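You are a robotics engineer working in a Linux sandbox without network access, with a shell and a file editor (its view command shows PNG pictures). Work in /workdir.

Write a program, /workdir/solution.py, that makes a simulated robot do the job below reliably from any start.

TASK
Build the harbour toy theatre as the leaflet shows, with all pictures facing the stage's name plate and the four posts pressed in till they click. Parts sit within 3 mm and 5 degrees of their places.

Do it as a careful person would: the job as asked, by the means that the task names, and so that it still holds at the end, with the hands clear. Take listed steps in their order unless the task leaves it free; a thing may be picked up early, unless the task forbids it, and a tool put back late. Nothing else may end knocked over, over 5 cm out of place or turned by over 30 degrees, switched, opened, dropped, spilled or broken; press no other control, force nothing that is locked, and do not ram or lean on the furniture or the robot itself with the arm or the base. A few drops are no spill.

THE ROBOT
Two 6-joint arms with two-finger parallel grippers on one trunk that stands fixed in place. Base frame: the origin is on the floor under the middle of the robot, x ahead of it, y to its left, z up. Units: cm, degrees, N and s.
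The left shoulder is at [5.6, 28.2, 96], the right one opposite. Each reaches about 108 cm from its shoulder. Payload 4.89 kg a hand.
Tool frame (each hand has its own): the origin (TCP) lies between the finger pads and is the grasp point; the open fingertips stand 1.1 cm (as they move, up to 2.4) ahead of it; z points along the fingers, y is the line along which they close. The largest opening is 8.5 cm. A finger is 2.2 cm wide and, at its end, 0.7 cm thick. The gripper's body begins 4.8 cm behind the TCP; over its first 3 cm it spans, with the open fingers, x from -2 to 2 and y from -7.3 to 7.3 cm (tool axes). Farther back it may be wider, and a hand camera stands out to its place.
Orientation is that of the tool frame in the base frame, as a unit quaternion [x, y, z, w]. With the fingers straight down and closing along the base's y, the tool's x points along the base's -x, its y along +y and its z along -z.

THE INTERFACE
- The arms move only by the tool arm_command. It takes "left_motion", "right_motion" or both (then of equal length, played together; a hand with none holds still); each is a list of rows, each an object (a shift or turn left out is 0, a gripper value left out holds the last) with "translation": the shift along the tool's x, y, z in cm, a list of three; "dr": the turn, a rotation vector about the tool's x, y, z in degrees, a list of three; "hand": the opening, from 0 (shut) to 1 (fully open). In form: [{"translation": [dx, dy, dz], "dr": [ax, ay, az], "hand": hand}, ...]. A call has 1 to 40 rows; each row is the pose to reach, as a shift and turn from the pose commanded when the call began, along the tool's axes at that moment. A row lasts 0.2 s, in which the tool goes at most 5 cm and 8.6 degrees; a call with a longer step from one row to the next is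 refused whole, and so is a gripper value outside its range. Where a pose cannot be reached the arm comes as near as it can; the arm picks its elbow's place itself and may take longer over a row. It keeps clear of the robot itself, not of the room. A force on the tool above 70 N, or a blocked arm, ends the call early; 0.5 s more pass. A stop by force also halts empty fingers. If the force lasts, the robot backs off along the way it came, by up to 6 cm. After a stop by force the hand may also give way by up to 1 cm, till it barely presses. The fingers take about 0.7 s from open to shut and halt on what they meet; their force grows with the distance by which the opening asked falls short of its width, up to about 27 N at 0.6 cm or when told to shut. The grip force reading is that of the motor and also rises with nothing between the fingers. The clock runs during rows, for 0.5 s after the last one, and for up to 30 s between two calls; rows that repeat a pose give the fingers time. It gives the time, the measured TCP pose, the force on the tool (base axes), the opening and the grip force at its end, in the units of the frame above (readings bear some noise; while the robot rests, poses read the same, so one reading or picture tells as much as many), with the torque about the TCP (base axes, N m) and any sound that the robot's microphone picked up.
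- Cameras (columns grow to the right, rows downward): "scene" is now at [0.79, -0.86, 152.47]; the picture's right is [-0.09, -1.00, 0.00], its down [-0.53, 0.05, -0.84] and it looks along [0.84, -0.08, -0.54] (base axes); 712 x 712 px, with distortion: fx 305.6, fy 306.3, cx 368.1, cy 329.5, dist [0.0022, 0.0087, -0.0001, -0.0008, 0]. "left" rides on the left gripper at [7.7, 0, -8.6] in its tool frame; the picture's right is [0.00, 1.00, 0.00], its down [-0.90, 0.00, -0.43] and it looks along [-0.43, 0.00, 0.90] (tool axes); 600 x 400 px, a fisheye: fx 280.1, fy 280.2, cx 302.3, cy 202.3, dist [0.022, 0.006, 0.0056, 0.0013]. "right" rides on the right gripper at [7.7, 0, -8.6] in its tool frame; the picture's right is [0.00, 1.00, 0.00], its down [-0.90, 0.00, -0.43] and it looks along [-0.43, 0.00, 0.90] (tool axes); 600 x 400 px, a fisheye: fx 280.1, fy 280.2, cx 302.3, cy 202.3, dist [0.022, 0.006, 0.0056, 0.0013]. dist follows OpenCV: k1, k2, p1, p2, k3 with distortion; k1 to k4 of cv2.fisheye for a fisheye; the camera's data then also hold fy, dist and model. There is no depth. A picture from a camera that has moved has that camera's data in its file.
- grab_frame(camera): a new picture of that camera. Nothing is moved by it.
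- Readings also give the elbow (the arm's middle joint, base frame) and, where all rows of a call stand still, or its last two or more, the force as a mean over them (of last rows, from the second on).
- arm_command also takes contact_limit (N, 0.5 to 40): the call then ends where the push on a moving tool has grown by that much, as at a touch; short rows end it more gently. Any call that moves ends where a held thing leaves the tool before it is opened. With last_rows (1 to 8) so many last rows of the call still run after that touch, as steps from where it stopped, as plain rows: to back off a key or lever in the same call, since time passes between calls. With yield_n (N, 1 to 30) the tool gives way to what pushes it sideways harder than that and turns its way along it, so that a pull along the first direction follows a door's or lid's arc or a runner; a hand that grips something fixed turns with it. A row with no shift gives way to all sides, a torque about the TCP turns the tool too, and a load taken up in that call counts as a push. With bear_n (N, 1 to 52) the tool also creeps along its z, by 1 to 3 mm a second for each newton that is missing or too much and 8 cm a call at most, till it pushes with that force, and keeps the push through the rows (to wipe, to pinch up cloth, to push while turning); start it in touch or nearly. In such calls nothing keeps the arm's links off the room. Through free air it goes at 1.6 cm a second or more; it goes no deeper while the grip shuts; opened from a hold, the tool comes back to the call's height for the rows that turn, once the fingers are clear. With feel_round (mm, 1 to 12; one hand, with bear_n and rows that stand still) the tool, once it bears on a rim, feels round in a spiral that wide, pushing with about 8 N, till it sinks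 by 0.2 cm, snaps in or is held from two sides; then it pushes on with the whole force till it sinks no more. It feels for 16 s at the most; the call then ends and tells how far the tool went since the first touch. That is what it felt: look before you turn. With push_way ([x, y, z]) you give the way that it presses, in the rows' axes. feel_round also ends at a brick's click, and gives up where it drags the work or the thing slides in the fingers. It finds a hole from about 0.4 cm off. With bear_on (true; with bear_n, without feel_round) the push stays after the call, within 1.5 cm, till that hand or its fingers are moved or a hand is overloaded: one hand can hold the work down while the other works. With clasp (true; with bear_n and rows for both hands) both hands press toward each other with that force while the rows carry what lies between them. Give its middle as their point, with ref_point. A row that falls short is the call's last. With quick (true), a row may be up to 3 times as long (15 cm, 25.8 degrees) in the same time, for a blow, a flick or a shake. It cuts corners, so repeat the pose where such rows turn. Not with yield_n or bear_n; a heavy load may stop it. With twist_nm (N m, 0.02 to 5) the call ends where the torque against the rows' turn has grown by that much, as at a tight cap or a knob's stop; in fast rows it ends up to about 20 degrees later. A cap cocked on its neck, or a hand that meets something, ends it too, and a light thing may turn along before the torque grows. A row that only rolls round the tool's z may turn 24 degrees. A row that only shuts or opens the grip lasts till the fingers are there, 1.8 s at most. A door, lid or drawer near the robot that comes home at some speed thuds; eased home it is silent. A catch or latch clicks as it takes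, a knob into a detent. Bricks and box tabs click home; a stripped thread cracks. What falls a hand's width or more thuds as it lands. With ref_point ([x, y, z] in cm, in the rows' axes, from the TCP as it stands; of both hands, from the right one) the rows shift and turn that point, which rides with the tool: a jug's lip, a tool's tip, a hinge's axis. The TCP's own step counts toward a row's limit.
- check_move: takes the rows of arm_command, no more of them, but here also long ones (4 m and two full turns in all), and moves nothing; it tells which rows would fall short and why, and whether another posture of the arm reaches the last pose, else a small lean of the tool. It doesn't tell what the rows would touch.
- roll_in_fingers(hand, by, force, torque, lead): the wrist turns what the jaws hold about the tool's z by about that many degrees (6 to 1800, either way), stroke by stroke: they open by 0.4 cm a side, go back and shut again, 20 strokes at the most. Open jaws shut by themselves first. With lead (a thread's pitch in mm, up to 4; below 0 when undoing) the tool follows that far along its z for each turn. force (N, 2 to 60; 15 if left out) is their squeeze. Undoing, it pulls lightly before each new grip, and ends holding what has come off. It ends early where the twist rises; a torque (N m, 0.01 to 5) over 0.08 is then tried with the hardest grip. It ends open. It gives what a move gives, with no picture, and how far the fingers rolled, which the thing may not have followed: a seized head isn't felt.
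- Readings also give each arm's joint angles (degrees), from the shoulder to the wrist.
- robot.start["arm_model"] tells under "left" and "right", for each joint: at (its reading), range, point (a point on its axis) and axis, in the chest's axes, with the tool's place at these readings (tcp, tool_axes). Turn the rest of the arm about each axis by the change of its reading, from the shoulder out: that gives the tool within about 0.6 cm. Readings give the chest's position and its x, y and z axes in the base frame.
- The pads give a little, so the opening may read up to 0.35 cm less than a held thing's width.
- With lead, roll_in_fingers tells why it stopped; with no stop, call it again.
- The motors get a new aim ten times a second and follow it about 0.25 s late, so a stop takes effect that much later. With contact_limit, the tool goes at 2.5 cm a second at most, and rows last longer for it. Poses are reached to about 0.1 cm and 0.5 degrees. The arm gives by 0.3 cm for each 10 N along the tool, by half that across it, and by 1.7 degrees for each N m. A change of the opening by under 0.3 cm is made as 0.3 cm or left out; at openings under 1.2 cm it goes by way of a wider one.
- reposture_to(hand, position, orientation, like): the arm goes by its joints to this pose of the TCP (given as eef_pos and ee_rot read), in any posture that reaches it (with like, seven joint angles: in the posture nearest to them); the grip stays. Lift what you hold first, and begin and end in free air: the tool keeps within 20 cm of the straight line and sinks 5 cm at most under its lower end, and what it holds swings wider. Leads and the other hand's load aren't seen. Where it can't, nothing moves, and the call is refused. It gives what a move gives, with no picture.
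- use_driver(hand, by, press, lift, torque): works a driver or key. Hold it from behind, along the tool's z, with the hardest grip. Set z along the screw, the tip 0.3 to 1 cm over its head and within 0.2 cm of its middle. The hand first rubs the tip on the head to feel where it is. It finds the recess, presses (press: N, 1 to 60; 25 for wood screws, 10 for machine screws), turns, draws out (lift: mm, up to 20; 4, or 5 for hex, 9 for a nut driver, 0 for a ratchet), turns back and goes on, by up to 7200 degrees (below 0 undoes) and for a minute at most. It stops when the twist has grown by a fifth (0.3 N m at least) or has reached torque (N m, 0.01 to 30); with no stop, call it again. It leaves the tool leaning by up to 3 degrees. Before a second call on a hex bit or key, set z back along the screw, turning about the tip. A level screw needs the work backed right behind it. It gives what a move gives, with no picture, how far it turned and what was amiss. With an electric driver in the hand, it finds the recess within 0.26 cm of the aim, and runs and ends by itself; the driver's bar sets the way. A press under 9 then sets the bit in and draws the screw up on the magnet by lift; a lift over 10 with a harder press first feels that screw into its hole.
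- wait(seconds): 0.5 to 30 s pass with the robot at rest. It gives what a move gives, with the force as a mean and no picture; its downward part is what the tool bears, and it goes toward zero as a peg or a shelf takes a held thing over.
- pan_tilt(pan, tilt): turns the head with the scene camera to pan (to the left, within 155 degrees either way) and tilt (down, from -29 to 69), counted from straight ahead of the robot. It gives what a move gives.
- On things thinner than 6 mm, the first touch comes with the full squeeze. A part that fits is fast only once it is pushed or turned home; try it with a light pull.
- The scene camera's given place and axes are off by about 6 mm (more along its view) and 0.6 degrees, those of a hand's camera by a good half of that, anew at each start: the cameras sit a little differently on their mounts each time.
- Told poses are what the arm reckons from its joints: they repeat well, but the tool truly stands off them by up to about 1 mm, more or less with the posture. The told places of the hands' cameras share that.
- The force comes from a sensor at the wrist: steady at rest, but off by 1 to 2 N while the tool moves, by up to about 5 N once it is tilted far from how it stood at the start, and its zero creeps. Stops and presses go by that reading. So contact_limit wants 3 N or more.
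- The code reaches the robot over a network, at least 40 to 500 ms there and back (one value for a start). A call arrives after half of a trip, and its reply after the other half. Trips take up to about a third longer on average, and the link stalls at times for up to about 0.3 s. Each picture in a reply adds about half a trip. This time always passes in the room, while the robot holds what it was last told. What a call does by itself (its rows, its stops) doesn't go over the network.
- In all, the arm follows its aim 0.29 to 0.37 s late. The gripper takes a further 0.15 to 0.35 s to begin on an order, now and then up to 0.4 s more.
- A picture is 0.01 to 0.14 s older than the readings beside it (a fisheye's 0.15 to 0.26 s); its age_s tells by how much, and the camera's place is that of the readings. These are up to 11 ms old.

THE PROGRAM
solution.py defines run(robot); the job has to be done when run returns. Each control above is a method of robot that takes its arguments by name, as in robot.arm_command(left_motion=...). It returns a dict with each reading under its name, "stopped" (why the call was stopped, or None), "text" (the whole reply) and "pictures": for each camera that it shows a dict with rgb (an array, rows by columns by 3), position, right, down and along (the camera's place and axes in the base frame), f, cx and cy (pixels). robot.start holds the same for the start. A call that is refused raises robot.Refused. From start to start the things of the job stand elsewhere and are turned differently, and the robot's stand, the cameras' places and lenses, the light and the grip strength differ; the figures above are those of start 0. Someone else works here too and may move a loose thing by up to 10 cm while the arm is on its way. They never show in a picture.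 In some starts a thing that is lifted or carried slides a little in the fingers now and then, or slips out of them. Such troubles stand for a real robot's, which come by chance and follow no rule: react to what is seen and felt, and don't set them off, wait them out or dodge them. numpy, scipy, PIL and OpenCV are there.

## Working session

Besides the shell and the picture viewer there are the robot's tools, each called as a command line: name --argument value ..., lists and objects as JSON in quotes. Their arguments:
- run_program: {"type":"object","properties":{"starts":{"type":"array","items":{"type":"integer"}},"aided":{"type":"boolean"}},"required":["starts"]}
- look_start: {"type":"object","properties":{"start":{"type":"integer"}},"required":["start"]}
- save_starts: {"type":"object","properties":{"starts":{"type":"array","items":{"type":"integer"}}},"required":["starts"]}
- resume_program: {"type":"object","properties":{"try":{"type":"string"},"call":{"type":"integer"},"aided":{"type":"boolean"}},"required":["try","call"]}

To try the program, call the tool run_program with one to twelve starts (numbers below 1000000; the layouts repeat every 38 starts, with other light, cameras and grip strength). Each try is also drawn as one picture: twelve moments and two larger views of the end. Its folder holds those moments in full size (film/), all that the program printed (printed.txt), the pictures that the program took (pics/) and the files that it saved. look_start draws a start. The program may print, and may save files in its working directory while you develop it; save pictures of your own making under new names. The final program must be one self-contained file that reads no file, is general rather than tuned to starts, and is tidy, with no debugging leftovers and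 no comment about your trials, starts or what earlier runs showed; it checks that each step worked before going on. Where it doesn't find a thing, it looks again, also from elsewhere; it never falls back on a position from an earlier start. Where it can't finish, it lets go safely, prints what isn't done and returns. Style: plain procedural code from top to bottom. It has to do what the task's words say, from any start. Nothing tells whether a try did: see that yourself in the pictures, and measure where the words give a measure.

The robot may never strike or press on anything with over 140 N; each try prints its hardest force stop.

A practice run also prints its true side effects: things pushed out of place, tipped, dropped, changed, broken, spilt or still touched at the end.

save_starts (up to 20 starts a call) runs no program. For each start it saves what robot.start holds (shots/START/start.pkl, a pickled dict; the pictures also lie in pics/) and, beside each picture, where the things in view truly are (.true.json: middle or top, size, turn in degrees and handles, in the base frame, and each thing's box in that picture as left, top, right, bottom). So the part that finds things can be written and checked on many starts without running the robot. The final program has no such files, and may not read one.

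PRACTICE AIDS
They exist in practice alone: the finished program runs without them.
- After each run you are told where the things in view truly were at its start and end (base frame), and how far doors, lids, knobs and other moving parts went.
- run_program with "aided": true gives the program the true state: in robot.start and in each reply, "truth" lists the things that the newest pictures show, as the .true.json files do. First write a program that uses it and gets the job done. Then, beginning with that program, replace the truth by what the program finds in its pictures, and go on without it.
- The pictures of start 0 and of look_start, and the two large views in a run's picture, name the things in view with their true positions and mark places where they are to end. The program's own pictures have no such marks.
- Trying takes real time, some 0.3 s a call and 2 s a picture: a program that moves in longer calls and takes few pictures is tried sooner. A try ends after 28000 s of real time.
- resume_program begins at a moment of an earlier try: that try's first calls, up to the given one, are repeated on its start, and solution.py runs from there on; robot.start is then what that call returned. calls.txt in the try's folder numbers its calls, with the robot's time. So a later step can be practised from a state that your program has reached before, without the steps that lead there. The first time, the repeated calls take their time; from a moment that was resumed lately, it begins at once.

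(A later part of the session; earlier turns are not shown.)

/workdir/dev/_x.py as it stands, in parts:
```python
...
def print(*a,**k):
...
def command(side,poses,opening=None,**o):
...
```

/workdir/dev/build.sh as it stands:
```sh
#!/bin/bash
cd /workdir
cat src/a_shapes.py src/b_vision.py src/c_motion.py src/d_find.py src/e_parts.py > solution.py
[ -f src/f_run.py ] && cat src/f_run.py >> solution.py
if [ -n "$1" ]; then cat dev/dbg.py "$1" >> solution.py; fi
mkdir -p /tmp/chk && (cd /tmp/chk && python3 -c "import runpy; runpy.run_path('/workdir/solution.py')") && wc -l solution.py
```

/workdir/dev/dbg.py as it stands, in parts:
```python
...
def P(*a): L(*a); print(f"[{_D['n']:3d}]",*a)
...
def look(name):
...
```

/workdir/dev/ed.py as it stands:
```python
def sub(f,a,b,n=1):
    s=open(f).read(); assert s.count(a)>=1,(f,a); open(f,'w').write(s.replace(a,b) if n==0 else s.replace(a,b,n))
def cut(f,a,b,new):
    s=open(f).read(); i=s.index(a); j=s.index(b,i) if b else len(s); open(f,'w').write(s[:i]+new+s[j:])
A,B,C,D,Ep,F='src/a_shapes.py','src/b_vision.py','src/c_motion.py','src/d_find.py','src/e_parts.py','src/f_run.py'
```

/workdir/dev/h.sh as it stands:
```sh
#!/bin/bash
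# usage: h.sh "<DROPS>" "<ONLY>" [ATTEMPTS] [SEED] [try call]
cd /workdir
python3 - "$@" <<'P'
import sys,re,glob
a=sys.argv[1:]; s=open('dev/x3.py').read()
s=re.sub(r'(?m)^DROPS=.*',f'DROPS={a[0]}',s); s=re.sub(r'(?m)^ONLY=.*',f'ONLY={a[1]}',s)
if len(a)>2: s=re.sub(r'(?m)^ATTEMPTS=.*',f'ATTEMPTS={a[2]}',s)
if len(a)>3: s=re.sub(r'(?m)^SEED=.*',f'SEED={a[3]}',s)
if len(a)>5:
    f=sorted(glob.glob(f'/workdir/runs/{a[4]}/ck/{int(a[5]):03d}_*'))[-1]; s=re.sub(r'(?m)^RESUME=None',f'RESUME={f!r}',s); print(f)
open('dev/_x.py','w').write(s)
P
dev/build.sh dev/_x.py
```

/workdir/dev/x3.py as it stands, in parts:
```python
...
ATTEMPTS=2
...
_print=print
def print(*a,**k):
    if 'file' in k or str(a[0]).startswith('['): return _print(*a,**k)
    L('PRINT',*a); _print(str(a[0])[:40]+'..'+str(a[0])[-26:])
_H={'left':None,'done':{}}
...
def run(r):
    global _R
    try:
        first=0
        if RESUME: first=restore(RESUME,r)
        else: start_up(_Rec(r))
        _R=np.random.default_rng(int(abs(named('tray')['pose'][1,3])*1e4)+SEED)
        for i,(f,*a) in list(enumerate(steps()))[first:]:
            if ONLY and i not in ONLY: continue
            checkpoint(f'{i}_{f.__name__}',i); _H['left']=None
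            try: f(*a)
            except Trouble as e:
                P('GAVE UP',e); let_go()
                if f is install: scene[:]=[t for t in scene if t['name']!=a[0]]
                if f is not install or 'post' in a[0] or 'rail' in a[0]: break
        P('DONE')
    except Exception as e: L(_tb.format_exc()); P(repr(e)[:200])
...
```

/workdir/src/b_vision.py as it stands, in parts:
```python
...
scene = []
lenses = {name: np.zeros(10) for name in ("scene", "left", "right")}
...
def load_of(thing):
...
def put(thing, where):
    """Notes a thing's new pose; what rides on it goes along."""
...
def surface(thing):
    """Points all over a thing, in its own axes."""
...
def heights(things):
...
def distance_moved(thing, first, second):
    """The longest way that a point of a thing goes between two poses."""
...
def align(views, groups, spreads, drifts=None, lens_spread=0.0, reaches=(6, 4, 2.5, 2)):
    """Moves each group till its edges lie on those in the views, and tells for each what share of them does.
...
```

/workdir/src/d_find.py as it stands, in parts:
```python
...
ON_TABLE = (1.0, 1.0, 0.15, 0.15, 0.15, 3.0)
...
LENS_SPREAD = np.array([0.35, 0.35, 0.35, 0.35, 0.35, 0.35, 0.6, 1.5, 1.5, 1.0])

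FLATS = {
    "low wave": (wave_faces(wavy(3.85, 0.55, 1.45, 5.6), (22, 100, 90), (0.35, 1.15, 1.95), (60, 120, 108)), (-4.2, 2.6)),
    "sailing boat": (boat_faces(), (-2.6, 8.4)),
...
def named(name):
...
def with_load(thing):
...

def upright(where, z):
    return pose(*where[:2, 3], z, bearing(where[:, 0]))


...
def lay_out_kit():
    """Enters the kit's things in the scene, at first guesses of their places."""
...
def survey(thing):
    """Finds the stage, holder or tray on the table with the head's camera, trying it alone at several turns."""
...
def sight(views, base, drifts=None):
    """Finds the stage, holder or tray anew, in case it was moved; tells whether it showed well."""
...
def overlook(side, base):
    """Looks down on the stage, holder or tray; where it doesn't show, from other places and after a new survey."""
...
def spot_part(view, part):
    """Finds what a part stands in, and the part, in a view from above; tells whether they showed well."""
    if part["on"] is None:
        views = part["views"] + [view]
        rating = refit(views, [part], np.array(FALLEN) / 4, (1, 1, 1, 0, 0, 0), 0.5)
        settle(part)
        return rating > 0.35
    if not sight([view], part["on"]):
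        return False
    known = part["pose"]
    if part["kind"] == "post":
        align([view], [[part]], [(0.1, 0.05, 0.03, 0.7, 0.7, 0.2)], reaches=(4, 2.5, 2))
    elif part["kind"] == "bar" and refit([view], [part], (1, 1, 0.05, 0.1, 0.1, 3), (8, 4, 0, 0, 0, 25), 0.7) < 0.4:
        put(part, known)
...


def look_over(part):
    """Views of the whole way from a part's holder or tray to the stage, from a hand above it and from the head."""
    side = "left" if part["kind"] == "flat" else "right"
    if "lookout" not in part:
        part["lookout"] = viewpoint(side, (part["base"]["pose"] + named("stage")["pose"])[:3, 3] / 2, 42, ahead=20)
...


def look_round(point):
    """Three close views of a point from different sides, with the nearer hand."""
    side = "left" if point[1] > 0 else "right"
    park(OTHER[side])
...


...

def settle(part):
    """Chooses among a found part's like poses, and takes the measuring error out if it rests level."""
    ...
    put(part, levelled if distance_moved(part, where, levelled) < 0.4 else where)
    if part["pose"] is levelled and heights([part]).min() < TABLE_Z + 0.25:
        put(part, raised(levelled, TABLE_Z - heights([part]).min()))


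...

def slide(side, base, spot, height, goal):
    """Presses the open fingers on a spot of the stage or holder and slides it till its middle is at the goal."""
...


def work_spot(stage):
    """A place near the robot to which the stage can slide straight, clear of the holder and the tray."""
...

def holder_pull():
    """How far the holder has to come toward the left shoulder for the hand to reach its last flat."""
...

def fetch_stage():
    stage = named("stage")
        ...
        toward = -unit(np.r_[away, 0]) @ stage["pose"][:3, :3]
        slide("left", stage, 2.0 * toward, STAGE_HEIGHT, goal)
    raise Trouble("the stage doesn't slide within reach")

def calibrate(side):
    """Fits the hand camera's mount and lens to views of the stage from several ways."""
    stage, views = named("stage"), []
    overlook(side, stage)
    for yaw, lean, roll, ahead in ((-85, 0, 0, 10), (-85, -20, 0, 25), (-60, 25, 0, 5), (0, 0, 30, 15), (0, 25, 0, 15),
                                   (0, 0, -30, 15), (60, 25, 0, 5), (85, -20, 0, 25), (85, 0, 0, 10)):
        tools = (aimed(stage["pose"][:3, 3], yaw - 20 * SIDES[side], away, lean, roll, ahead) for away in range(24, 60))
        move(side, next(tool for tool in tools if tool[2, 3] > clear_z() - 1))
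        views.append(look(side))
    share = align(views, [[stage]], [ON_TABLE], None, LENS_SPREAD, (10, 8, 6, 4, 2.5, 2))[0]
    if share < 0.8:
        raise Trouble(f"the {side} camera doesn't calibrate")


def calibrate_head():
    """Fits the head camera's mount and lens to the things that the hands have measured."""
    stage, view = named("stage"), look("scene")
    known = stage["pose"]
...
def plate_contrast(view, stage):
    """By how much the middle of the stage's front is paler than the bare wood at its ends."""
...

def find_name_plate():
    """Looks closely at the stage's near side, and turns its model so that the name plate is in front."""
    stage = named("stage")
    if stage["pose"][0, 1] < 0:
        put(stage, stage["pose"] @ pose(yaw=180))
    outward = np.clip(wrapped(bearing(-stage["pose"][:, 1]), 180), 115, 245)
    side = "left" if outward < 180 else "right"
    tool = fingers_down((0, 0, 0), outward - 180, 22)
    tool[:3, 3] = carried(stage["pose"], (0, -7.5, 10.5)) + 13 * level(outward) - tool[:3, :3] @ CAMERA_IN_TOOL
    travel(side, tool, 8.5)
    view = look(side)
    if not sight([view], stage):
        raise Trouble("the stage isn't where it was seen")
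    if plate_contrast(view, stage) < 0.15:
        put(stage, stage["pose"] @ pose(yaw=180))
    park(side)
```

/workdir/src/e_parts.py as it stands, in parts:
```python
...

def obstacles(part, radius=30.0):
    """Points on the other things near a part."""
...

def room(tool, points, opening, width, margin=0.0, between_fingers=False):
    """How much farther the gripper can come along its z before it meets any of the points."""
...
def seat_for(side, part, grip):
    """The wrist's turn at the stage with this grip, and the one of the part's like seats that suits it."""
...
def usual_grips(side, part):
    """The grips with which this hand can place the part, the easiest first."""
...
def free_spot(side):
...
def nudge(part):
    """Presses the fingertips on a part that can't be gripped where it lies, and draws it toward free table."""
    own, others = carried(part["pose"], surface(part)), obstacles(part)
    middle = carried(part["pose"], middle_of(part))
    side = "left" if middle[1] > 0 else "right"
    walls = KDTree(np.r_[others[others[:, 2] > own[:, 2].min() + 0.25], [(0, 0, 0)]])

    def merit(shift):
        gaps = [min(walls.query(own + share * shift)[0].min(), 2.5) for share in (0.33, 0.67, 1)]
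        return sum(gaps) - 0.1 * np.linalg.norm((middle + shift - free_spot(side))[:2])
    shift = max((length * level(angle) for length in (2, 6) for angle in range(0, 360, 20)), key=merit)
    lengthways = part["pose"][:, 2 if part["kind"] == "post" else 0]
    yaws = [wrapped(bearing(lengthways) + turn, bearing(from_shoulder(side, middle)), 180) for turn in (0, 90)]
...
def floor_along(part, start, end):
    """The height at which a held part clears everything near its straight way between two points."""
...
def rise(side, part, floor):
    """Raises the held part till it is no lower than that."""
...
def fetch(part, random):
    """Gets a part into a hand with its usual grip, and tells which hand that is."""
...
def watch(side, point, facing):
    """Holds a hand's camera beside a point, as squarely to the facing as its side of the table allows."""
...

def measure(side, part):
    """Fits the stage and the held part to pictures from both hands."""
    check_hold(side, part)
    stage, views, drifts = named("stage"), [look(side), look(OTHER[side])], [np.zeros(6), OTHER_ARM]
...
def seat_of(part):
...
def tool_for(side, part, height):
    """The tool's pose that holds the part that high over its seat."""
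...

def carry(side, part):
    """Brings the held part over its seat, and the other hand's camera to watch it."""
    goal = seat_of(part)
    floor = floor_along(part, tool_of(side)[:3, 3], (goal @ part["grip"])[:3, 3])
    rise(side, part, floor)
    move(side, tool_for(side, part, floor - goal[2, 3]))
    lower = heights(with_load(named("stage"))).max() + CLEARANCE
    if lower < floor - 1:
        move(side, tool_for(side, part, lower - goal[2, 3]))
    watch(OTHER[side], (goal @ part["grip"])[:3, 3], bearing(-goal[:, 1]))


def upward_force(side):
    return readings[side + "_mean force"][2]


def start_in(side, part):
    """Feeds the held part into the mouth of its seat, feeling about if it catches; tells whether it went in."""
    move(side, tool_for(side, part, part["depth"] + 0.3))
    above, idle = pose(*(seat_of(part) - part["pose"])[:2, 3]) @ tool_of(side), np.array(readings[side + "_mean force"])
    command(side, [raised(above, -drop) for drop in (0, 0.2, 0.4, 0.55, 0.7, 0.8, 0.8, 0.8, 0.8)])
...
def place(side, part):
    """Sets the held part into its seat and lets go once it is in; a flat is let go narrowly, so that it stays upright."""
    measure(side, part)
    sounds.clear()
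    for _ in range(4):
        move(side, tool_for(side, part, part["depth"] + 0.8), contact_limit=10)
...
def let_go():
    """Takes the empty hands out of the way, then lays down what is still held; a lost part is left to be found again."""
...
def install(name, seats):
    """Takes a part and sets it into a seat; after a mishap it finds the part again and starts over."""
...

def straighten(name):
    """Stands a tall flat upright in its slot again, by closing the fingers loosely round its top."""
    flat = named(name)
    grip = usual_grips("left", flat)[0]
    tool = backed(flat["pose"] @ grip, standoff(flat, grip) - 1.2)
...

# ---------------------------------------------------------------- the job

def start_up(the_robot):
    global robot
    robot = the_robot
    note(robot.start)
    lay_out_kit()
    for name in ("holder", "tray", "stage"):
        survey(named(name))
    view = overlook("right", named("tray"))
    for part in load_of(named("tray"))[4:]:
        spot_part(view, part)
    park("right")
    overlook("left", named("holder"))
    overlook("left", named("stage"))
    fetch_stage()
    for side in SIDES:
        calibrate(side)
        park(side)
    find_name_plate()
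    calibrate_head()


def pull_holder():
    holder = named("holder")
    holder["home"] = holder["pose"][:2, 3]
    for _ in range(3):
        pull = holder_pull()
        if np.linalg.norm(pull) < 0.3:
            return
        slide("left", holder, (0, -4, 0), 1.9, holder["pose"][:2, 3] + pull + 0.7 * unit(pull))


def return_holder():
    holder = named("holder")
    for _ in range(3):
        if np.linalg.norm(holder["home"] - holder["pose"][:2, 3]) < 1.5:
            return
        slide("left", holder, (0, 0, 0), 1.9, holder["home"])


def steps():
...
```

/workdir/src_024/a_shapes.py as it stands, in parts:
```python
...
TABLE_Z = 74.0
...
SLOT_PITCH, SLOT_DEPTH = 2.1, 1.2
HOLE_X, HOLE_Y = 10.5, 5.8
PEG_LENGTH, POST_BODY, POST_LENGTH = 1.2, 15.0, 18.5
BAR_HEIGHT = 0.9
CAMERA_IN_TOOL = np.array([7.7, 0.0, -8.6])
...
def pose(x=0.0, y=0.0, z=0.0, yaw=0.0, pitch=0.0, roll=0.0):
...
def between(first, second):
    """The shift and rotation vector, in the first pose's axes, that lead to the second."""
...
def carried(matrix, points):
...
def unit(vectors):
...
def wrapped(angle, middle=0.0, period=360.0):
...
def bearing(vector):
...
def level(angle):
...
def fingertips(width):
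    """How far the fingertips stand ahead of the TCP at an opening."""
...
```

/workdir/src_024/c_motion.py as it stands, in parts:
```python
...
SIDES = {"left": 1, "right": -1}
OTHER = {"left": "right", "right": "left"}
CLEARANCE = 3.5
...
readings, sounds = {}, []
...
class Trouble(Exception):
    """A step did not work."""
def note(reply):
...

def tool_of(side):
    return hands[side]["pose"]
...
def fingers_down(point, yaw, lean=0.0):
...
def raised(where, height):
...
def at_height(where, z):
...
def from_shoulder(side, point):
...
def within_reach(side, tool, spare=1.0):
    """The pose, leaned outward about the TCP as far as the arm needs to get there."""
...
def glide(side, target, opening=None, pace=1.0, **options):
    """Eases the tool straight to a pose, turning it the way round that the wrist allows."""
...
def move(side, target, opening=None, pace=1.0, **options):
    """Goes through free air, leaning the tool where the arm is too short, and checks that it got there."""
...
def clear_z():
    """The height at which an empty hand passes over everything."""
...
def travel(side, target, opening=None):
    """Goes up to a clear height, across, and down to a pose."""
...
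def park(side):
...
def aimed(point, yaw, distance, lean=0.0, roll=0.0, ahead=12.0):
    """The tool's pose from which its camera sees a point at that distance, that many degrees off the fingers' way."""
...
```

```bash
cd /workdir && python3 - <<'E'
exec(open('/workdir/dev/ed.py').read())
# obstacles moves up to the finding section
s=open(Ep).read(); i=s.index('def obstacles('); j=s.index('def room('); ob=s[i:j]; open(Ep,'w').write(s[:i]+s[j:])
sub(D,'def settle(part):',ob+'def settle(part):')
sub(D,'''    if part["pose"] is levelled and heights([part]).min() < TABLE_Z + 0.25:
        put(part, raised(levelled, TABLE_Z - heights([part]).min()))
''','''    own, others = carried(part["pose"], surface(part)), obstacles(part)
    lowest = own[:, 2].min()
    beneath = (KDTree(own[:, :2]).query(others[:, :2])[0] < 0.4) & (others[:, 2] < lowest + 0.35)
    sunk = others[beneath, 2].max(initial=TABLE_Z) - lowest
    if sunk > -0.3:
        put(part, raised(part["pose"], sunk))
''')
cut(Ep,'''    walls = KDTree(np.r_[others[others''','''    lengthways =''','''    walls = KDTree(np.r_[others[others[:, 2] > own[:, 2].min() + 0.25, :2], [(0, 0)]])

    def merit(shift):
        gaps = walls.query(own[::2, :2] + np.linspace(0, 1, 9)[:, None, None] * shift[:2])[0]
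        crowded = (gaps < 0.45).mean(1)
        blocked = crowded.max() - crowded[0]
        return min(gaps[-1].min(), 2.5) - 100 * blocked - 3 * crowded[-1] - 0.1 * np.linalg.norm(
            (middle + shift - free_spot(side))[:2])

    shift = max((length * level(angle) for length in (1.5, 4, 8) for angle in range(0, 360, 20)), key=merit)
''')
cut(D,'def calibrate(side):','def calibrate_head(','''def calibrate(side):
    """Fits the hand camera's mount and lens to views of the stage from several ways."""
    stage = named("stage")
    for _ in range(3):
        overlook(side, stage)
        views = []
        for yaw, lean, roll, ahead in CALIBRATION_WAYS:
            tools = [aimed(stage["pose"][:3, 3], yaw - 20 * SIDES[side], away, lean, roll, ahead) for away in range(24, 60)]
            move(side, next(tool for tool in tools if tool[2, 3] > clear_z() - 1))
            views.append(look(side))
        if align(views, [[stage]], [ON_TABLE], None, LENS_SPREAD, (10, 8, 6, 4, 2.5, 2))[0] > 0.8:
            return park(side)
        lenses[side][:] = 0
    raise Trouble(f"the {side} camera doesn't calibrate")


''')
sub(D,'''
FLATS = {''','''CALIBRATION_WAYS = ((-85, 0, 0, 10), (-85, -20, 0, 25), (-60, 25, 0, 5), (0, 0, 30, 15), (0, 25, 0, 15),
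                    (0, 0, -30, 15), (60, 25, 0, 5), (85, -20, 0, 25), (85, 0, 0, 10))

FLATS = {''')
cut(D,'def find_name_plate():',None,'''def find_name_plate():
    """Looks closely at the stage's near side, and turns its model so that the name plate is in front."""
    stage = named("stage")
    for _ in range(3):
        if stage["pose"][0, 1] < 0:
            put(stage, stage["pose"] @ pose(yaw=180))
        outward = np.clip(wrapped(bearing(-stage["pose"][:, 1]), 180), 115, 245)
        side, expected = "left" if outward < 180 else "right", stage["pose"]
        tool = fingers_down((0, 0, 0), outward - 180, 22)
        tool[:3, 3] = carried(expected, (0, -7.5, 10.5)) + 13 * level(outward) - tool[:3, :3] @ CAMERA_IN_TOOL
        park(OTHER[side])
        travel(side, tool, 8.5)
        view = look(side)
        if sight([view], stage) and distance_moved(stage, expected, stage["pose"]) < 3:
            if plate_contrast(view, stage) < 0.15:
                put(stage, stage["pose"] @ pose(yaw=180))
            return park(side)
        overlook(side, stage)
    raise Trouble("the name plate isn't to be seen")


''')
cut(Ep,'def carry(side, part):','def upward_force(','''def carry(side, part):
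    """Brings the held part over its seat and the other hand's camera to watch it, following the stage if it has moved."""
    for _ in range(3):
        goal = seat_of(part)
        floor = floor_along(part, tool_of(side)[:3, 3], (goal @ part["grip"])[:3, 3])
        rise(side, part, floor)
        move(side, tool_for(side, part, floor - goal[2, 3]))
        lower = heights(with_load(named("stage"))).max() + CLEARANCE
        if lower < floor - 1:
            move(side, tool_for(side, part, lower - goal[2, 3]))
        watch(OTHER[side], (goal @ part["grip"])[:3, 3], bearing(-goal[:, 1]))
        measure(side, part)
        if distance_moved(part, at_height(seat_of(part), part["pose"][2, 3]), part["pose"]) < 1.5:
            return
        if distance_moved(part, goal, seat_of(part)) > 3:
            park(OTHER[side])
    raise Trouble(f"the {part['name']} doesn't get over its place")


''')
sub(Ep,'''    measure(side, part)
    sounds.clear()
''','''    sounds.clear()
''')
cut(Ep,'# ---------------------------------------------------------------- the job',None,'')
open(F,'w').write('''# ---------------------------------------------------------------- the job

def prepare():
    """Finds the kit, brings the stage within reach, calibrates the cameras and finds the stage's front."""
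    for name in ("holder", "tray", "stage"):
        survey(named(name))
    view = overlook("right", named("tray"))
    for part in load_of(named("tray")):
        spot_part(view, part)
    park("right")
    overlook("left", named("holder"))
    overlook("left", named("stage"))
    fetch_stage()
    for side in SIDES:
        calibrate(side)
    find_name_plate()
    calibrate_head()


def set_flats():
    """Slots the flats in from front to back; the holder is drawn nearer where they are out of reach, and put back."""
    holder = named("holder")
    for slot, name in enumerate(FLATS):
        if name == "lighthouse hill":
            home = holder["pose"][:2, 3]
            pull_holder()
        install(name, [pose(0, (slot - 2.5) * SLOT_PITCH, -SLOT_DEPTH)])
    return_holder(home)


def set_posts():
    """Presses the posts in, the far ones first, and stands the tall flats upright again."""
    stage, tray = named("stage")["pose"], named("tray")["pose"]
    holes = sorted(itertools.product((-HOLE_X, HOLE_X), (-HOLE_Y, HOLE_Y)),
                   key=lambda hole: -np.linalg.norm(carried(stage, (*hole, 0)) - tray[:3, 3]))
    for n, (x, y) in enumerate(holes):
        install(f"post {n + 1}", [pose(x, y, -PEG_LENGTH, yaw + 180 * (x > 0)) for yaw in (0, 180)])
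    park("right")
    for name in ("sailing boat", "lighthouse hill", "night sky"):
        straighten(named(name))


def set_roof():
    """Lays the rails on the posts, and the beams on the rails."""
    for n, x in enumerate((-HOLE_X, HOLE_X)):
        install(f"rail {n + 1}", [pose(x, 0, POST_BODY, yaw) for yaw in (90, -90)])
    install("sunburst beam", [pose(0, -HOLE_Y, POST_BODY + BAR_HEIGHT)])
    install("plain beam", [pose(0, HOLE_Y, POST_BODY + BAR_HEIGHT, yaw) for yaw in (0, 180)])


def run(robot):
    connect(robot)
    lay_out_kit()
    try:
        prepare()
        set_flats()
        set_posts()
        set_roof()
    except Exception as trouble:
        print(f"Stopped: {trouble}.")
    try:
        let_go()
    except (Trouble, robot.Refused) as trouble:
        print(f"The hands aren't parked: {trouble}.")
    missing = [thing["name"] for thing in scene if "kind" in thing and thing["on"] is not named("stage")]
    print(f"Not set in place: {', '.join(missing)}." if missing else "The theatre is built.")
''')
sub(Ep,'''def straighten(name):''','''def straighten(flat):''')
sub(Ep,'''    flat = named(name)
    grip = usual_grips("left", flat)[0]''','''    grip = usual_grips("left", flat)[0]''')
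sub(C,'def tool_of(side):','''def connect(the_robot):
    global robot
    robot = the_robot
    note(robot.start)


def tool_of(side):''')
sub(D,'def fetch_stage():','''def pull_holder():
    holder = named("holder")
    for _ in range(3):
        pull = holder_pull()
        if np.linalg.norm(pull) < 0.3:
            return
        slide(holder, (0, -4, 0), 1.9, holder["pose"][:2, 3] + pull + 0.7 * unit(pull))


def return_holder(home):
    holder = named("holder")
    for _ in range(3):
        if np.linalg.norm(home - holder["pose"][:2, 3]) < 1.5:
            return
        slide(holder, (0, 0, 0), 1.9, home)


def fetch_stage():''')
cut(D,'def slide(','def work_spot(','''def slide(base, spot, height, goal):
    """Presses the left hand's open fingers on a spot of the stage or holder and slides it till its middle is at the goal."""
    park("right")
    for _ in range(4):
        point = carried(base["pose"], spot)
        point[2] = TABLE_Z + height + fingertips(8.5)
        yaw = bearing(from_shoulder("left", point) if base["name"] == "stage" else base["pose"][:, 1])
        tool = within_reach("left", raised(fingers_down(point, yaw), 4), 1.5)
        travel("left", tool, 8.5)
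        before = base["pose"]
        if sight([look("left")], base) and np.abs(between(before, base["pose"])[:2]).max() < 1.5:
            break
        overlook("left", base)
    glide("left", raised(tool, -6), contact_limit=8)
    touch = tool_of("left")
    shift = np.r_[goal - base["pose"][:2, 3], 0]
    pressed = raised(touch, -0.7)
    count = int(np.linalg.norm(shift) / 1.5) + 2
    command("left", [pressed] + [pose(*shift * (n + 1) / count) @ pressed for n in range(count)])
    put(base, pose(*(tool_of("left") - touch)[:2, 3]) @ base["pose"])
    glide("left", raised(tool_of("left"), 5))
    overlook("left", base)


''')
sub(D,'slide("left", stage,','slide(stage,')
# harness: own step list
steps='''
def start_up(r): connect(r); lay_out_kit(); prepare()
def steps():
    stage, tray = named("stage"), named("tray")
    def pull(): named('holder')['home']=named('holder')['pose'][:2,3]; pull_holder()
    def back(): return_holder(named('holder')['home'])
    pull.__name__='pull_holder'; back.__name__='return_holder'
    out = [(install, name, [pose(0, (slot - 2.5) * SLOT_PITCH, -SLOT_DEPTH)]) for slot, name in enumerate(FLATS)]
    out.insert(4, (pull,))
    out += [(back,), (park, "left")]
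    holes = sorted(itertools.product((-HOLE_X, HOLE_X), (-HOLE_Y, HOLE_Y)),
                   key=lambda hole: -np.linalg.norm(carried(stage["pose"], (*hole, 0)) - tray["pose"][:3, 3]))
    out += [(install, f"post {n + 1}", [pose(x, y, -PEG_LENGTH, yaw + 180 * (x > 0)) for yaw in (0, 180)])
            for n, (x, y) in enumerate(holes)]
    out += [(park, "right")] + [(straighten, named(name)) for name in ("sailing boat", "lighthouse hill", "night sky")] + [(park, "left")]
    out += [(install, f"rail {n + 1}", [pose(x, 0, POST_BODY, yaw) for yaw in (90, -90)]) for n, x in enumerate((-HOLE_X, HOLE_X))]
    out += [(install, "sunburst beam", [pose(0, -HOLE_Y, POST_BODY + BAR_HEIGHT)]),
            (install, "plain beam", [pose(0, HOLE_Y, POST_BODY + BAR_HEIGHT, yaw) for yaw in (0, 180)])]
    return out + [(let_go,)]
'''
open('dev/dbg.py','a').write(steps)
E
sed -n '/^def install/,/^def straighten/p' src/e_parts.py; tail -5 src/e_parts.py | cat -A | cut -c1-60; dev/build.sh
```

```text
def install(name, seats):
    """Takes a part and sets it into a seat; after a mishap it finds the part again and starts over."""
    part, random = named(name), np.random.default_rng(0)
    part.update(seats=seats, depth=POST_LENGTH - PEG_LENGTH - seats[0][2, 3] if part["kind"] == "bar" else PEG_LENGTH)
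    part["before"] = look_over(part)
    spot_part(part["before"][0], part)
    part["origin"] = part["pose"]
    for attempt in range(ATTEMPTS):
        try:
            side = fetch(part, lambda: 0.2 * attempt * random.normal())
            part["seat"] = seat_for(side, part, part["grip"])[1]
            carry(side, part)
            return place(side, part)
        except (Trouble, robot.Refused) as trouble:
            if part["on"] is named("stage"):
                return let_go()
            print(f"{trouble}; trying the {name} again")
            let_go()
            part["views"] = []
            if attempt > 1:
                part["on"] = None
            elif part["on"] is not None and not spot_part(overlook("left" if part["kind"] == "flat" else "right", part["on"]), part):
                part["on"] = None
    raise Trouble(f"the {name} can't be set in its place")


def straighten(flat):
    glide("left", tool, contact_limit=5)$
    set_opening("left", flat["thickness"] + 0.35)$
    move("left", backed(tool, 4), pace=0.5)$
$
$
1677 solution.py
```

```bash
cd /workdir && python3 - <<'E'
exec(open('/workdir/dev/ed.py').read())
cut(Ep,'def install(name, seats):','def straighten(','''def regroup(part, doubtful):
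    """Frees the hands after a mishap, and checks that a part believed to be in its holder or tray still shows there."""
    let_go()
    part["views"] = []
    if part["on"] is not None and (doubtful or not spot_part(overlook(usual_hand(part), part["base"]), part)):
        part["on"] = None


def install(name, seats):
    """Takes a part and sets it into a seat; after a mishap it finds the part again and starts over."""
    part, stage, random = named(name), named("stage"), np.random.default_rng(0)
    part["seats"] = seats
    part["depth"] = POST_LENGTH - PEG_LENGTH - seats[0][2, 3] if part["kind"] == "bar" else PEG_LENGTH
    part["before"] = look_over(part)
    sight(part["before"][:1], stage)
    spot_part(part["before"][0], part)
    part["origin"] = part["pose"]
    for attempt in range(ATTEMPTS):
        try:
            if attempt:
                regroup(part, attempt > 2)
            side = fetch(part, lambda: 0.2 * attempt * random.normal())
            part["seat"] = seat_for(side, part, part["grip"])[1]
            carry(side, part)
            return place(side, part)
        except (Trouble, robot.Refused) as trouble:
            print(f"Trouble with the {name}: {trouble}.")
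            if part["on"] is stage:
                return let_go()
    raise Trouble(f"the {name} can't be set in its place")


''')
sub(D,'''    side = "left" if part["kind"] == "flat" else "right"
    if "lookout"''','''    side = usual_hand(part)
    if "lookout"''')
sub(Ep,'''            side = "left" if part["kind"] == "flat" else "right"
''','''            side = usual_hand(part)
''')
sub(D,'def upright(where, z):','''def usual_hand(part):
    return "left" if part["kind"] == "flat" else "right"


def nearer_hand(point):
    return "left" if point[1] > 0 else "right"


def upright(where, z):''')
sub(D,'''side = "left" if point[1] > 0 else "right"''','side = nearer_hand(point)')
sub(Ep,'''side = "left" if middle[1] > 0 else "right"''','side = nearer_hand(middle)')
sub(D,'(8, 4, 0, 0, 0, 25)','(10, 3.5, 0, 0, 0, 25)')
sub('dev/x3.py',"_print(str(a[0])[:40]+'..'+str(a[0])[-26:])","_print(str(a[0])[17:70])")
sub('dev/x3.py',"P('GAVE UP',e); let_go()\n                if f is install: scene[:]=[t for t in scene if t['name']!=a[0]]\n                if f is not install or 'post' in a[0] or 'rail' in a[0]: break","P('GAVE UP',e); let_go(); break")
E
dev/h.sh "{}" "None" 4
```

```text
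1854 solution.py
```

run_program --starts '[43,78,84,85,92,93]'

```text
start 43: the program ran to its end; ended at 1648 s after 568 calls; force stops 0; side effects: none; picture: runs/028_start43/film.png
truly, at the start (base frame, cm): toy theatre stage middle [85.1, 4.8, 75.0], turned 18.0 degrees; low wave flat middle [81.0, 30.8, 76.8], turned -95.0 degrees; sailing boat flat middle [87.9, 30.1, 80.5], turned -95.0 degrees; high wave flat middle [77.5, 31.1, 78.0], turned -95.0 degrees; harbour houses flat middle [84.4, 30.4, 79.9], turned -95.0 degrees; lighthouse hill flat middle [91.4, 29.8, 81.7], turned -95.0 degrees; night sky flat middle [94.9, 29.4, 82.4], turned -95.0 degrees; blue side rail middle [80.8, -29.1, 74.8], turned 94.0 degrees; blue side rail middle [86.9, -25.5, 74.8], turned -89.0 degrees; plain back beam middle [91.9, -23.5, 74.8], turned -90.0 degrees; sunburst front beam middle [96.9, -23.5, 76.6], turned -90.0 degrees; red theatre post middle [76.5, -14.5, 83.7], turned -90.0 degrees; red theatre post middle [76.5, -20.5, 83.7], turned -90.0 degrees; red theatre post middle [76.5, -26.5, 83.7], turned -90.0 degrees; red theatre post middle [76.5, -32.5, 83.7], turned -90.0 degrees; scenery holder middle [86.2, 30.3, 74.9], turned -95.0 degrees
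truly, at the end (base frame, cm): toy theatre stage middle [63.6, -0.5, 75.0], turned 17.0 degrees; low wave flat middle [65.1, -5.5, 77.0], turned 17.0 degrees; sailing boat flat middle [64.4, -3.5, 80.7], turned 17.0 degrees; high wave flat middle [63.9, -1.5, 78.2], turned 17.0 degrees; harbour houses flat middle [63.2, 0.5, 80.1], turned 17.0 degrees; lighthouse hill flat middle [62.6, 2.5, 81.9], turned 17.0 degrees; night sky flat middle [62.0, 4.5, 82.6], turned 17.0 degrees; blue side rail middle [53.5, -3.7, 91.5], turned -73.0 degrees; blue side rail middle [73.5, 2.7, 91.5], turned 107.0 degrees; plain back beam middle [61.8, 5.0, 92.4], turned 17.0 degrees; sunburst front beam middle [65.2, -6.1, 94.2], turned 18.0 degrees; red theatre post middle [51.8, 1.9, 84.1], turned 17.0 degrees; red theatre post middle [71.9, 8.1, 84.1], turned 25.0 degrees; red theatre post middle [55.3, -9.2, 84.1], turned 8.0 degrees; red theatre post middle [75.3, -2.9, 84.1], turned 7.0 degrees
lighthouse hill: the left arm fell short of [91. 35. 
[568] DONE

start 78: the program ran to its end; ended at 1546 s after 560 calls; force stops 0; side effects: none; picture: runs/028_start78/film.png
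truly, at the start (base frame, cm): toy theatre stage middle [88.9, -11.0, 75.0], turned 32.0 degrees; low wave flat middle [85.4, 15.4, 76.8], turned -87.0 degrees; sailing boat flat middle [92.4, 15.8, 80.5], turned -87.0 degrees; high wave flat middle [81.9, 15.2, 78.0], turned -87.0 degrees; harbour houses flat middle [88.9, 15.6, 79.9], turned -87.0 degrees; lighthouse hill flat middle [95.9, 16.0, 81.7], turned -87.0 degrees; night sky flat middle [99.4, 16.2, 82.4], turned -87.0 degrees; blue side rail middle [87.0, -40.2, 74.8], turned -89.0 degrees; blue side rail middle [92.2, -44.0, 74.8], turned -87.0 degrees; plain back beam middle [97.1, -41.8, 74.8], turned -88.0 degrees; sunburst front beam middle [102.1, -41.7, 76.6], turned -88.0 degrees; red theatre post middle [81.4, -33.4, 83.7], turned -88.0 degrees; red theatre post middle [81.6, -39.4, 83.7], turned -88.0 degrees; red theatre post middle [81.8, -45.4, 83.7], turned -88.0 degrees; red theatre post middle [82.0, -51.4, 83.7], turned -88.0 degrees
truly, at the end (base frame, cm): toy theatre stage middle [64.2, -5.8, 75.0], turned 34.0 degrees; low wave flat middle [67.0, -10.2, 77.0], turned 34.0 degrees; sailing boat flat middle [65.9, -8.5, 80.7], turned 33.0 degrees; high wave flat middle [64.8, -6.7, 78.2], turned 34.0 degrees; harbour houses flat middle [63.6, -4.9, 80.1], turned 34.0 degrees; lighthouse hill flat middle [62.4, -3.2, 81.9], turned 34.0 degrees; night sky flat middle [61.5, -1.8, 82.6], turned 34.0 degrees; blue side rail middle [55.4, -11.6, 91.5], turned -56.0 degrees; blue side rail middle [72.9, 0.0, 91.5], turned -57.0 degrees; plain back beam middle [60.9, -1.0, 92.4], turned 33.0 degrees; sunburst front beam middle [67.3, -10.7, 94.2], turned 34.0 degrees; red theatre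 post middle [52.2, -6.8, 84.1], turned 34.0 degrees; red theatre post middle [69.7, 4.8, 84.1], turned 33.0 degrees; red theatre post middle [58.6, -16.5, 84.1], turned 33.0 degrees; red theatre post middle [76.1, -4.9, 84.1], turned 22.0 degrees
[560] DONE

start 84: the program ran to its end; ended at 1455 s after 560 calls; force stops 0; side effects: none; picture: runs/028_start84/film.png
truly, at the start (base frame, cm): toy theatre stage middle [77.2, -4.3, 75.0], turned -173.0 degrees; low wave flat middle [80.8, 30.3, 76.8], turned -103.0 degrees; sailing boat flat middle [87.6, 28.7, 80.5], turned -103.0 degrees; high wave flat middle [77.4, 31.1, 78.0], turned -103.0 degrees; harbour houses flat middle [84.2, 29.5, 79.9], turned -103.0 degrees; lighthouse hill flat middle [91.0, 27.9, 81.7], turned -103.0 degrees; night sky flat middle [94.4, 27.1, 82.4], turned -103.0 degrees; blue side rail middle [81.9, -31.5, 74.8], turned -91.0 degrees; blue side rail middle [86.9, -35.5, 74.8], turned -89.0 degrees; plain back beam middle [93.3, -32.1, 74.8], turned -90.0 degrees; sunburst front beam middle [96.9, -33.5, 76.6], turned -90.0 degrees; red theatre post middle [76.5, -24.5, 83.7], turned -90.0 degrees; red theatre post middle [76.5, -30.5, 83.7], turned -90.0 degrees; red theatre post middle [76.5, -36.5, 83.7], turned -90.0 degrees; red theatre post middle [76.5, -42.5, 83.7], turned -90.0 degrees; theatre frame tray middle [86.5, -33.5, 74.8], turned -90.0 degrees
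truly, at the end (base frame, cm): toy theatre stage middle [64.5, -2.9, 75.0], turned -173.0 degrees; low wave flat middle [64.0, 2.3, 77.0], turned -173.0 degrees; sailing boat flat middle [64.1, 0.2, 80.7], turned -173.0 degrees; high wave flat middle [64.4, -1.8, 78.2], turned -173.0 degrees; harbour houses flat middle [64.7, -3.9, 80.1], turned -173.0 degrees; lighthouse hill flat middle [64.9, -6.0, 81.9], turned -173.0 degrees; night sky flat middle [65.2, -8.1, 82.6], turned -173.0 degrees; blue side rail middle [75.0, -1.7, 91.5], turned 97.0 degrees; blue side rail middle [54.0, -4.1, 91.5], turned 97.0 degrees; plain back beam middle [65.2, -8.7, 92.4], turned 7.0 degrees; sunburst front beam middle [63.9, 3.0, 94.2], turned -173.0 degrees; red theatre post middle [53.4, 1.6, 84.1], turned 6.0 degrees; red theatre post middle [74.3, 4.1, 84.1], turned 6.0 degrees; red theatre post middle [54.8, -9.9, 84.1], turned 6.0 degrees; red theatre post middle [75.7, -7.4, 84.1], turned 7.0 degrees
[560] DONE

start 85: the program ran to its end; ended at 1886 s after 643 calls; force stops 0; side effects: none; picture: runs/028_start85/film.png
truly, at the start (base frame, cm): toy theatre stage middle [93.2, -2.1, 75.0], turned -89.0 degrees; low wave flat middle [80.6, 26.6, 76.8], turned -83.0 degrees; sailing boat flat middle [87.6, 27.5, 80.5], turned -83.0 degrees; high wave flat middle [77.1, 26.2, 78.0], turned -83.0 degrees; harbour houses flat middle [84.1, 27.1, 79.9], turned -83.0 degrees; lighthouse hill flat middle [91.0, 28.0, 81.7], turned -83.0 degrees; night sky flat middle [94.5, 28.4, 82.4], turned -83.0 degrees; blue side rail middle [81.3, -28.2, 74.8], turned -77.0 degrees; blue side rail middle [86.9, -35.5, 74.8], turned -89.0 degrees;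 plain back beam middle [91.9, -33.5, 74.8], turned -90.0 degrees; sunburst front beam middle [96.9, -33.5, 76.6], turned -90.0 degrees; red theatre post middle [76.5, -24.5, 83.7], turned -90.0 degrees; red theatre post middle [76.5, -30.5, 83.7], turned -90.0 degrees; red theatre post middle [76.5, -36.5, 83.7], turned -90.0 degrees; red theatre post middle [76.5, -42.5, 83.7], turned -90.0 degrees; scenery holder middle [85.8, 27.3, 74.9], turned -83.0 degrees
truly, at the end (base frame, cm): toy theatre stage middle [64.7, -3.4, 75.0], turned -90.0 degrees; low wave flat middle [59.5, -3.4, 77.0], turned -90.0 degrees; sailing boat flat middle [61.6, -3.4, 80.7], turned -90.0 degrees; high wave flat middle [63.7, -3.4, 78.2], turned -90.0 degrees; harbour houses flat middle [65.8, -3.3, 80.1], turned -90.0 degrees; lighthouse hill flat middle [68.2, -3.4, 81.9], turned -90.0 degrees; night sky flat middle [59.8, 23.1, 74.2], turned -91.0 degrees; blue side rail middle [81.3, -28.2, 74.8], turned -77.0 degrees; blue side rail middle [86.9, -35.5, 74.8], turned -89.0 degrees; plain back beam middle [91.9, -33.5, 74.8], turned -90.0 degrees; sunburst front beam middle [96.9, -33.5, 76.6], turned -90.0 degrees; red theatre post middle [76.5, -24.5, 83.7], turned -90.0 degrees; red theatre post middle [76.5, -30.5, 83.7], turned -90.0 degrees; red theatre post middle [76.5, -36.5, 83.7], turned -90.0 degrees; red theatre post middle [76.5, -42.5, 83.7], turned -90.0 degrees
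night sky: the left arm fell short of [70. -3. 90.]: 
night sky: the night sky can't be gripped.
night sky: the night sky can't be gripped.
night sky: the night sky can't be gripped.
[639] GAVE UP the night sky can't be set in its place
[643] DONE

start 92: the program ran to its end; ended at 1485 s after 585 calls; force stops 0; side effects: none; picture: runs/028_start92/film.png
truly, at the start (base frame, cm): toy theatre stage middle [79.6, -2.2, 75.0], turned 30.0 degrees; low wave flat middle [80.7, 25.3, 76.8], turned -97.0 degrees; sailing boat flat middle [87.6, 24.4, 80.5], turned -97.0 degrees; high wave flat middle [77.2, 25.7, 78.0], turned -97.0 degrees; harbour houses flat middle [84.1, 24.8, 79.9], turned -97.0 degrees; lighthouse hill flat middle [91.1, 23.9, 81.7], turned -97.0 degrees; night sky flat middle [94.6, 23.5, 82.4], turned -97.0 degrees; blue side rail middle [81.9, -30.4, 74.8], turned -94.0 degrees; blue side rail middle [86.7, -34.6, 74.8], turned -92.0 degrees; plain back beam middle [91.7, -32.9, 74.8], turned -93.0 degrees; sunburst front beam middle [96.7, -33.2, 76.6], turned -93.0 degrees; red theatre post middle [76.8, -23.1, 83.7], turned -93.0 degrees; red theatre post middle [76.5, -29.1, 83.7], turned -93.0 degrees; red theatre post middle [76.2, -35.1, 83.7], turned -93.0 degrees; red theatre post middle [75.9, -41.1, 83.7], turned -93.0 degrees; theatre frame tray middle [86.4, -32.6, 74.8], turned -93.0 degrees
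truly, at the end (base frame, cm): toy theatre stage middle [65.1, -3.5, 75.0], turned 30.0 degrees; low wave flat middle [67.8, -8.0, 77.0], turned 30.0 degrees; sailing boat flat middle [66.8, -6.2, 80.7], turned 30.0 degrees; high wave flat middle [65.7, -4.4, 78.2], turned 30.0 degrees; harbour houses flat middle [64.7, -2.5, 80.1], turned 30.0 degrees; lighthouse hill flat middle [63.5, -0.8, 81.9], turned 30.0 degrees; night sky flat middle [62.5, 1.0, 82.6], turned 30.0 degrees; blue side rail middle [56.1, -8.8, 91.5], turned -60.0 degrees; blue side rail middle [74.2, 1.9, 91.5], turned -60.0 degrees; plain back beam middle [62.3, 1.5, 92.4], turned 30.0 degrees; sunburst front beam middle [68.0, -8.5, 94.2], turned 30.0 degrees; red theatre post middle [53.1, -3.8, 84.1], turned 40.0 degrees; red theatre post middle [71.3, 6.8, 84.1], turned 30.0 degrees; red theatre post middle [59.0, -13.8, 84.1], turned 41.0 degrees; red theatre post middle [77.1, -3.2, 84.1], turned 29.0 degrees
sunburst beam: the sunburst beam isn't where it was s
sunburst beam: the sunburst beam isn't where it was s
sunburst beam: the sunburst beam isn't where it was s
[585] DONE

start 93: the program ran to its end; ended at 1444 s after 533 calls; force stops 0; side effects: none; picture: runs/028_start93/film.png
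truly, at the start (base frame, cm): toy theatre stage middle [80.3, 4.5, 75.0], turned 171.0 degrees; low wave flat middle [79.5, 31.2, 76.8], turned -86.0 degrees; sailing boat flat middle [86.5, 31.6, 80.5], turned -86.0 degrees; high wave flat middle [76.0, 30.9, 78.0], turned -86.0 degrees; harbour houses flat middle [83.0, 31.4, 79.9], turned -86.0 degrees; lighthouse hill flat middle [90.0, 31.9, 81.7], turned -86.0 degrees; night sky flat middle [93.5, 32.1, 82.4], turned -86.0 degrees; blue side rail middle [81.8, -26.9, 74.8], turned -94.0 degrees; blue side rail middle [86.6, -31.2, 74.8], turned -92.0 degrees; plain back beam middle [91.7, -29.4, 74.8], turned -93.0 degrees; sunburst front beam middle [96.7, -29.7, 76.6], turned -93.0 degrees; red theatre post middle [76.7, -19.7, 83.7], turned -93.0 degrees; red theatre post middle [76.5, -25.7, 83.7], turned -93.0 degrees; red theatre post middle [76.2, -31.7, 83.7], turned -93.0 degrees; red theatre post middle [75.9, -37.7, 83.7], turned -93.0 degrees; scenery holder middle [84.8, 31.5, 74.9], turned -86.0 degrees
truly, at the end (base frame, cm): toy theatre stage middle [64.6, -1.6, 75.0], turned 171.0 degrees; low wave flat middle [65.4, 3.6, 77.0], turned 171.0 degrees; sailing boat flat middle [65.0, 1.5, 80.7], turned 171.0 degrees; high wave flat middle [64.8, -0.5, 78.2], turned 171.0 degrees; harbour houses flat middle [64.5, -2.6, 80.1], turned 171.0 degrees; lighthouse hill flat middle [64.1, -4.7, 81.9], turned 171.0 degrees; night sky flat middle [63.7, -6.7, 82.6], turned 171.0 degrees; blue side rail middle [75.0, -3.2, 91.5], turned 81.0 degrees; blue side rail middle [54.2, 0.0, 91.5], turned 81.0 degrees; plain back beam middle [63.8, -7.3, 92.4], turned -9.0 degrees; sunburst front beam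 middle [65.6, 4.2, 94.2], turned 171.0 degrees; red theatre post middle [55.1, 5.8, 84.1], turned -9.0 degrees; red theatre post middle [53.3, -5.7, 84.1], turned -9.0 degrees; red theatre post middle [75.9, 2.5, 84.1], turned 171.0 degrees; red theatre post middle [74.1, -8.9, 84.1], turned 0.0 degrees
[533] DONE
```

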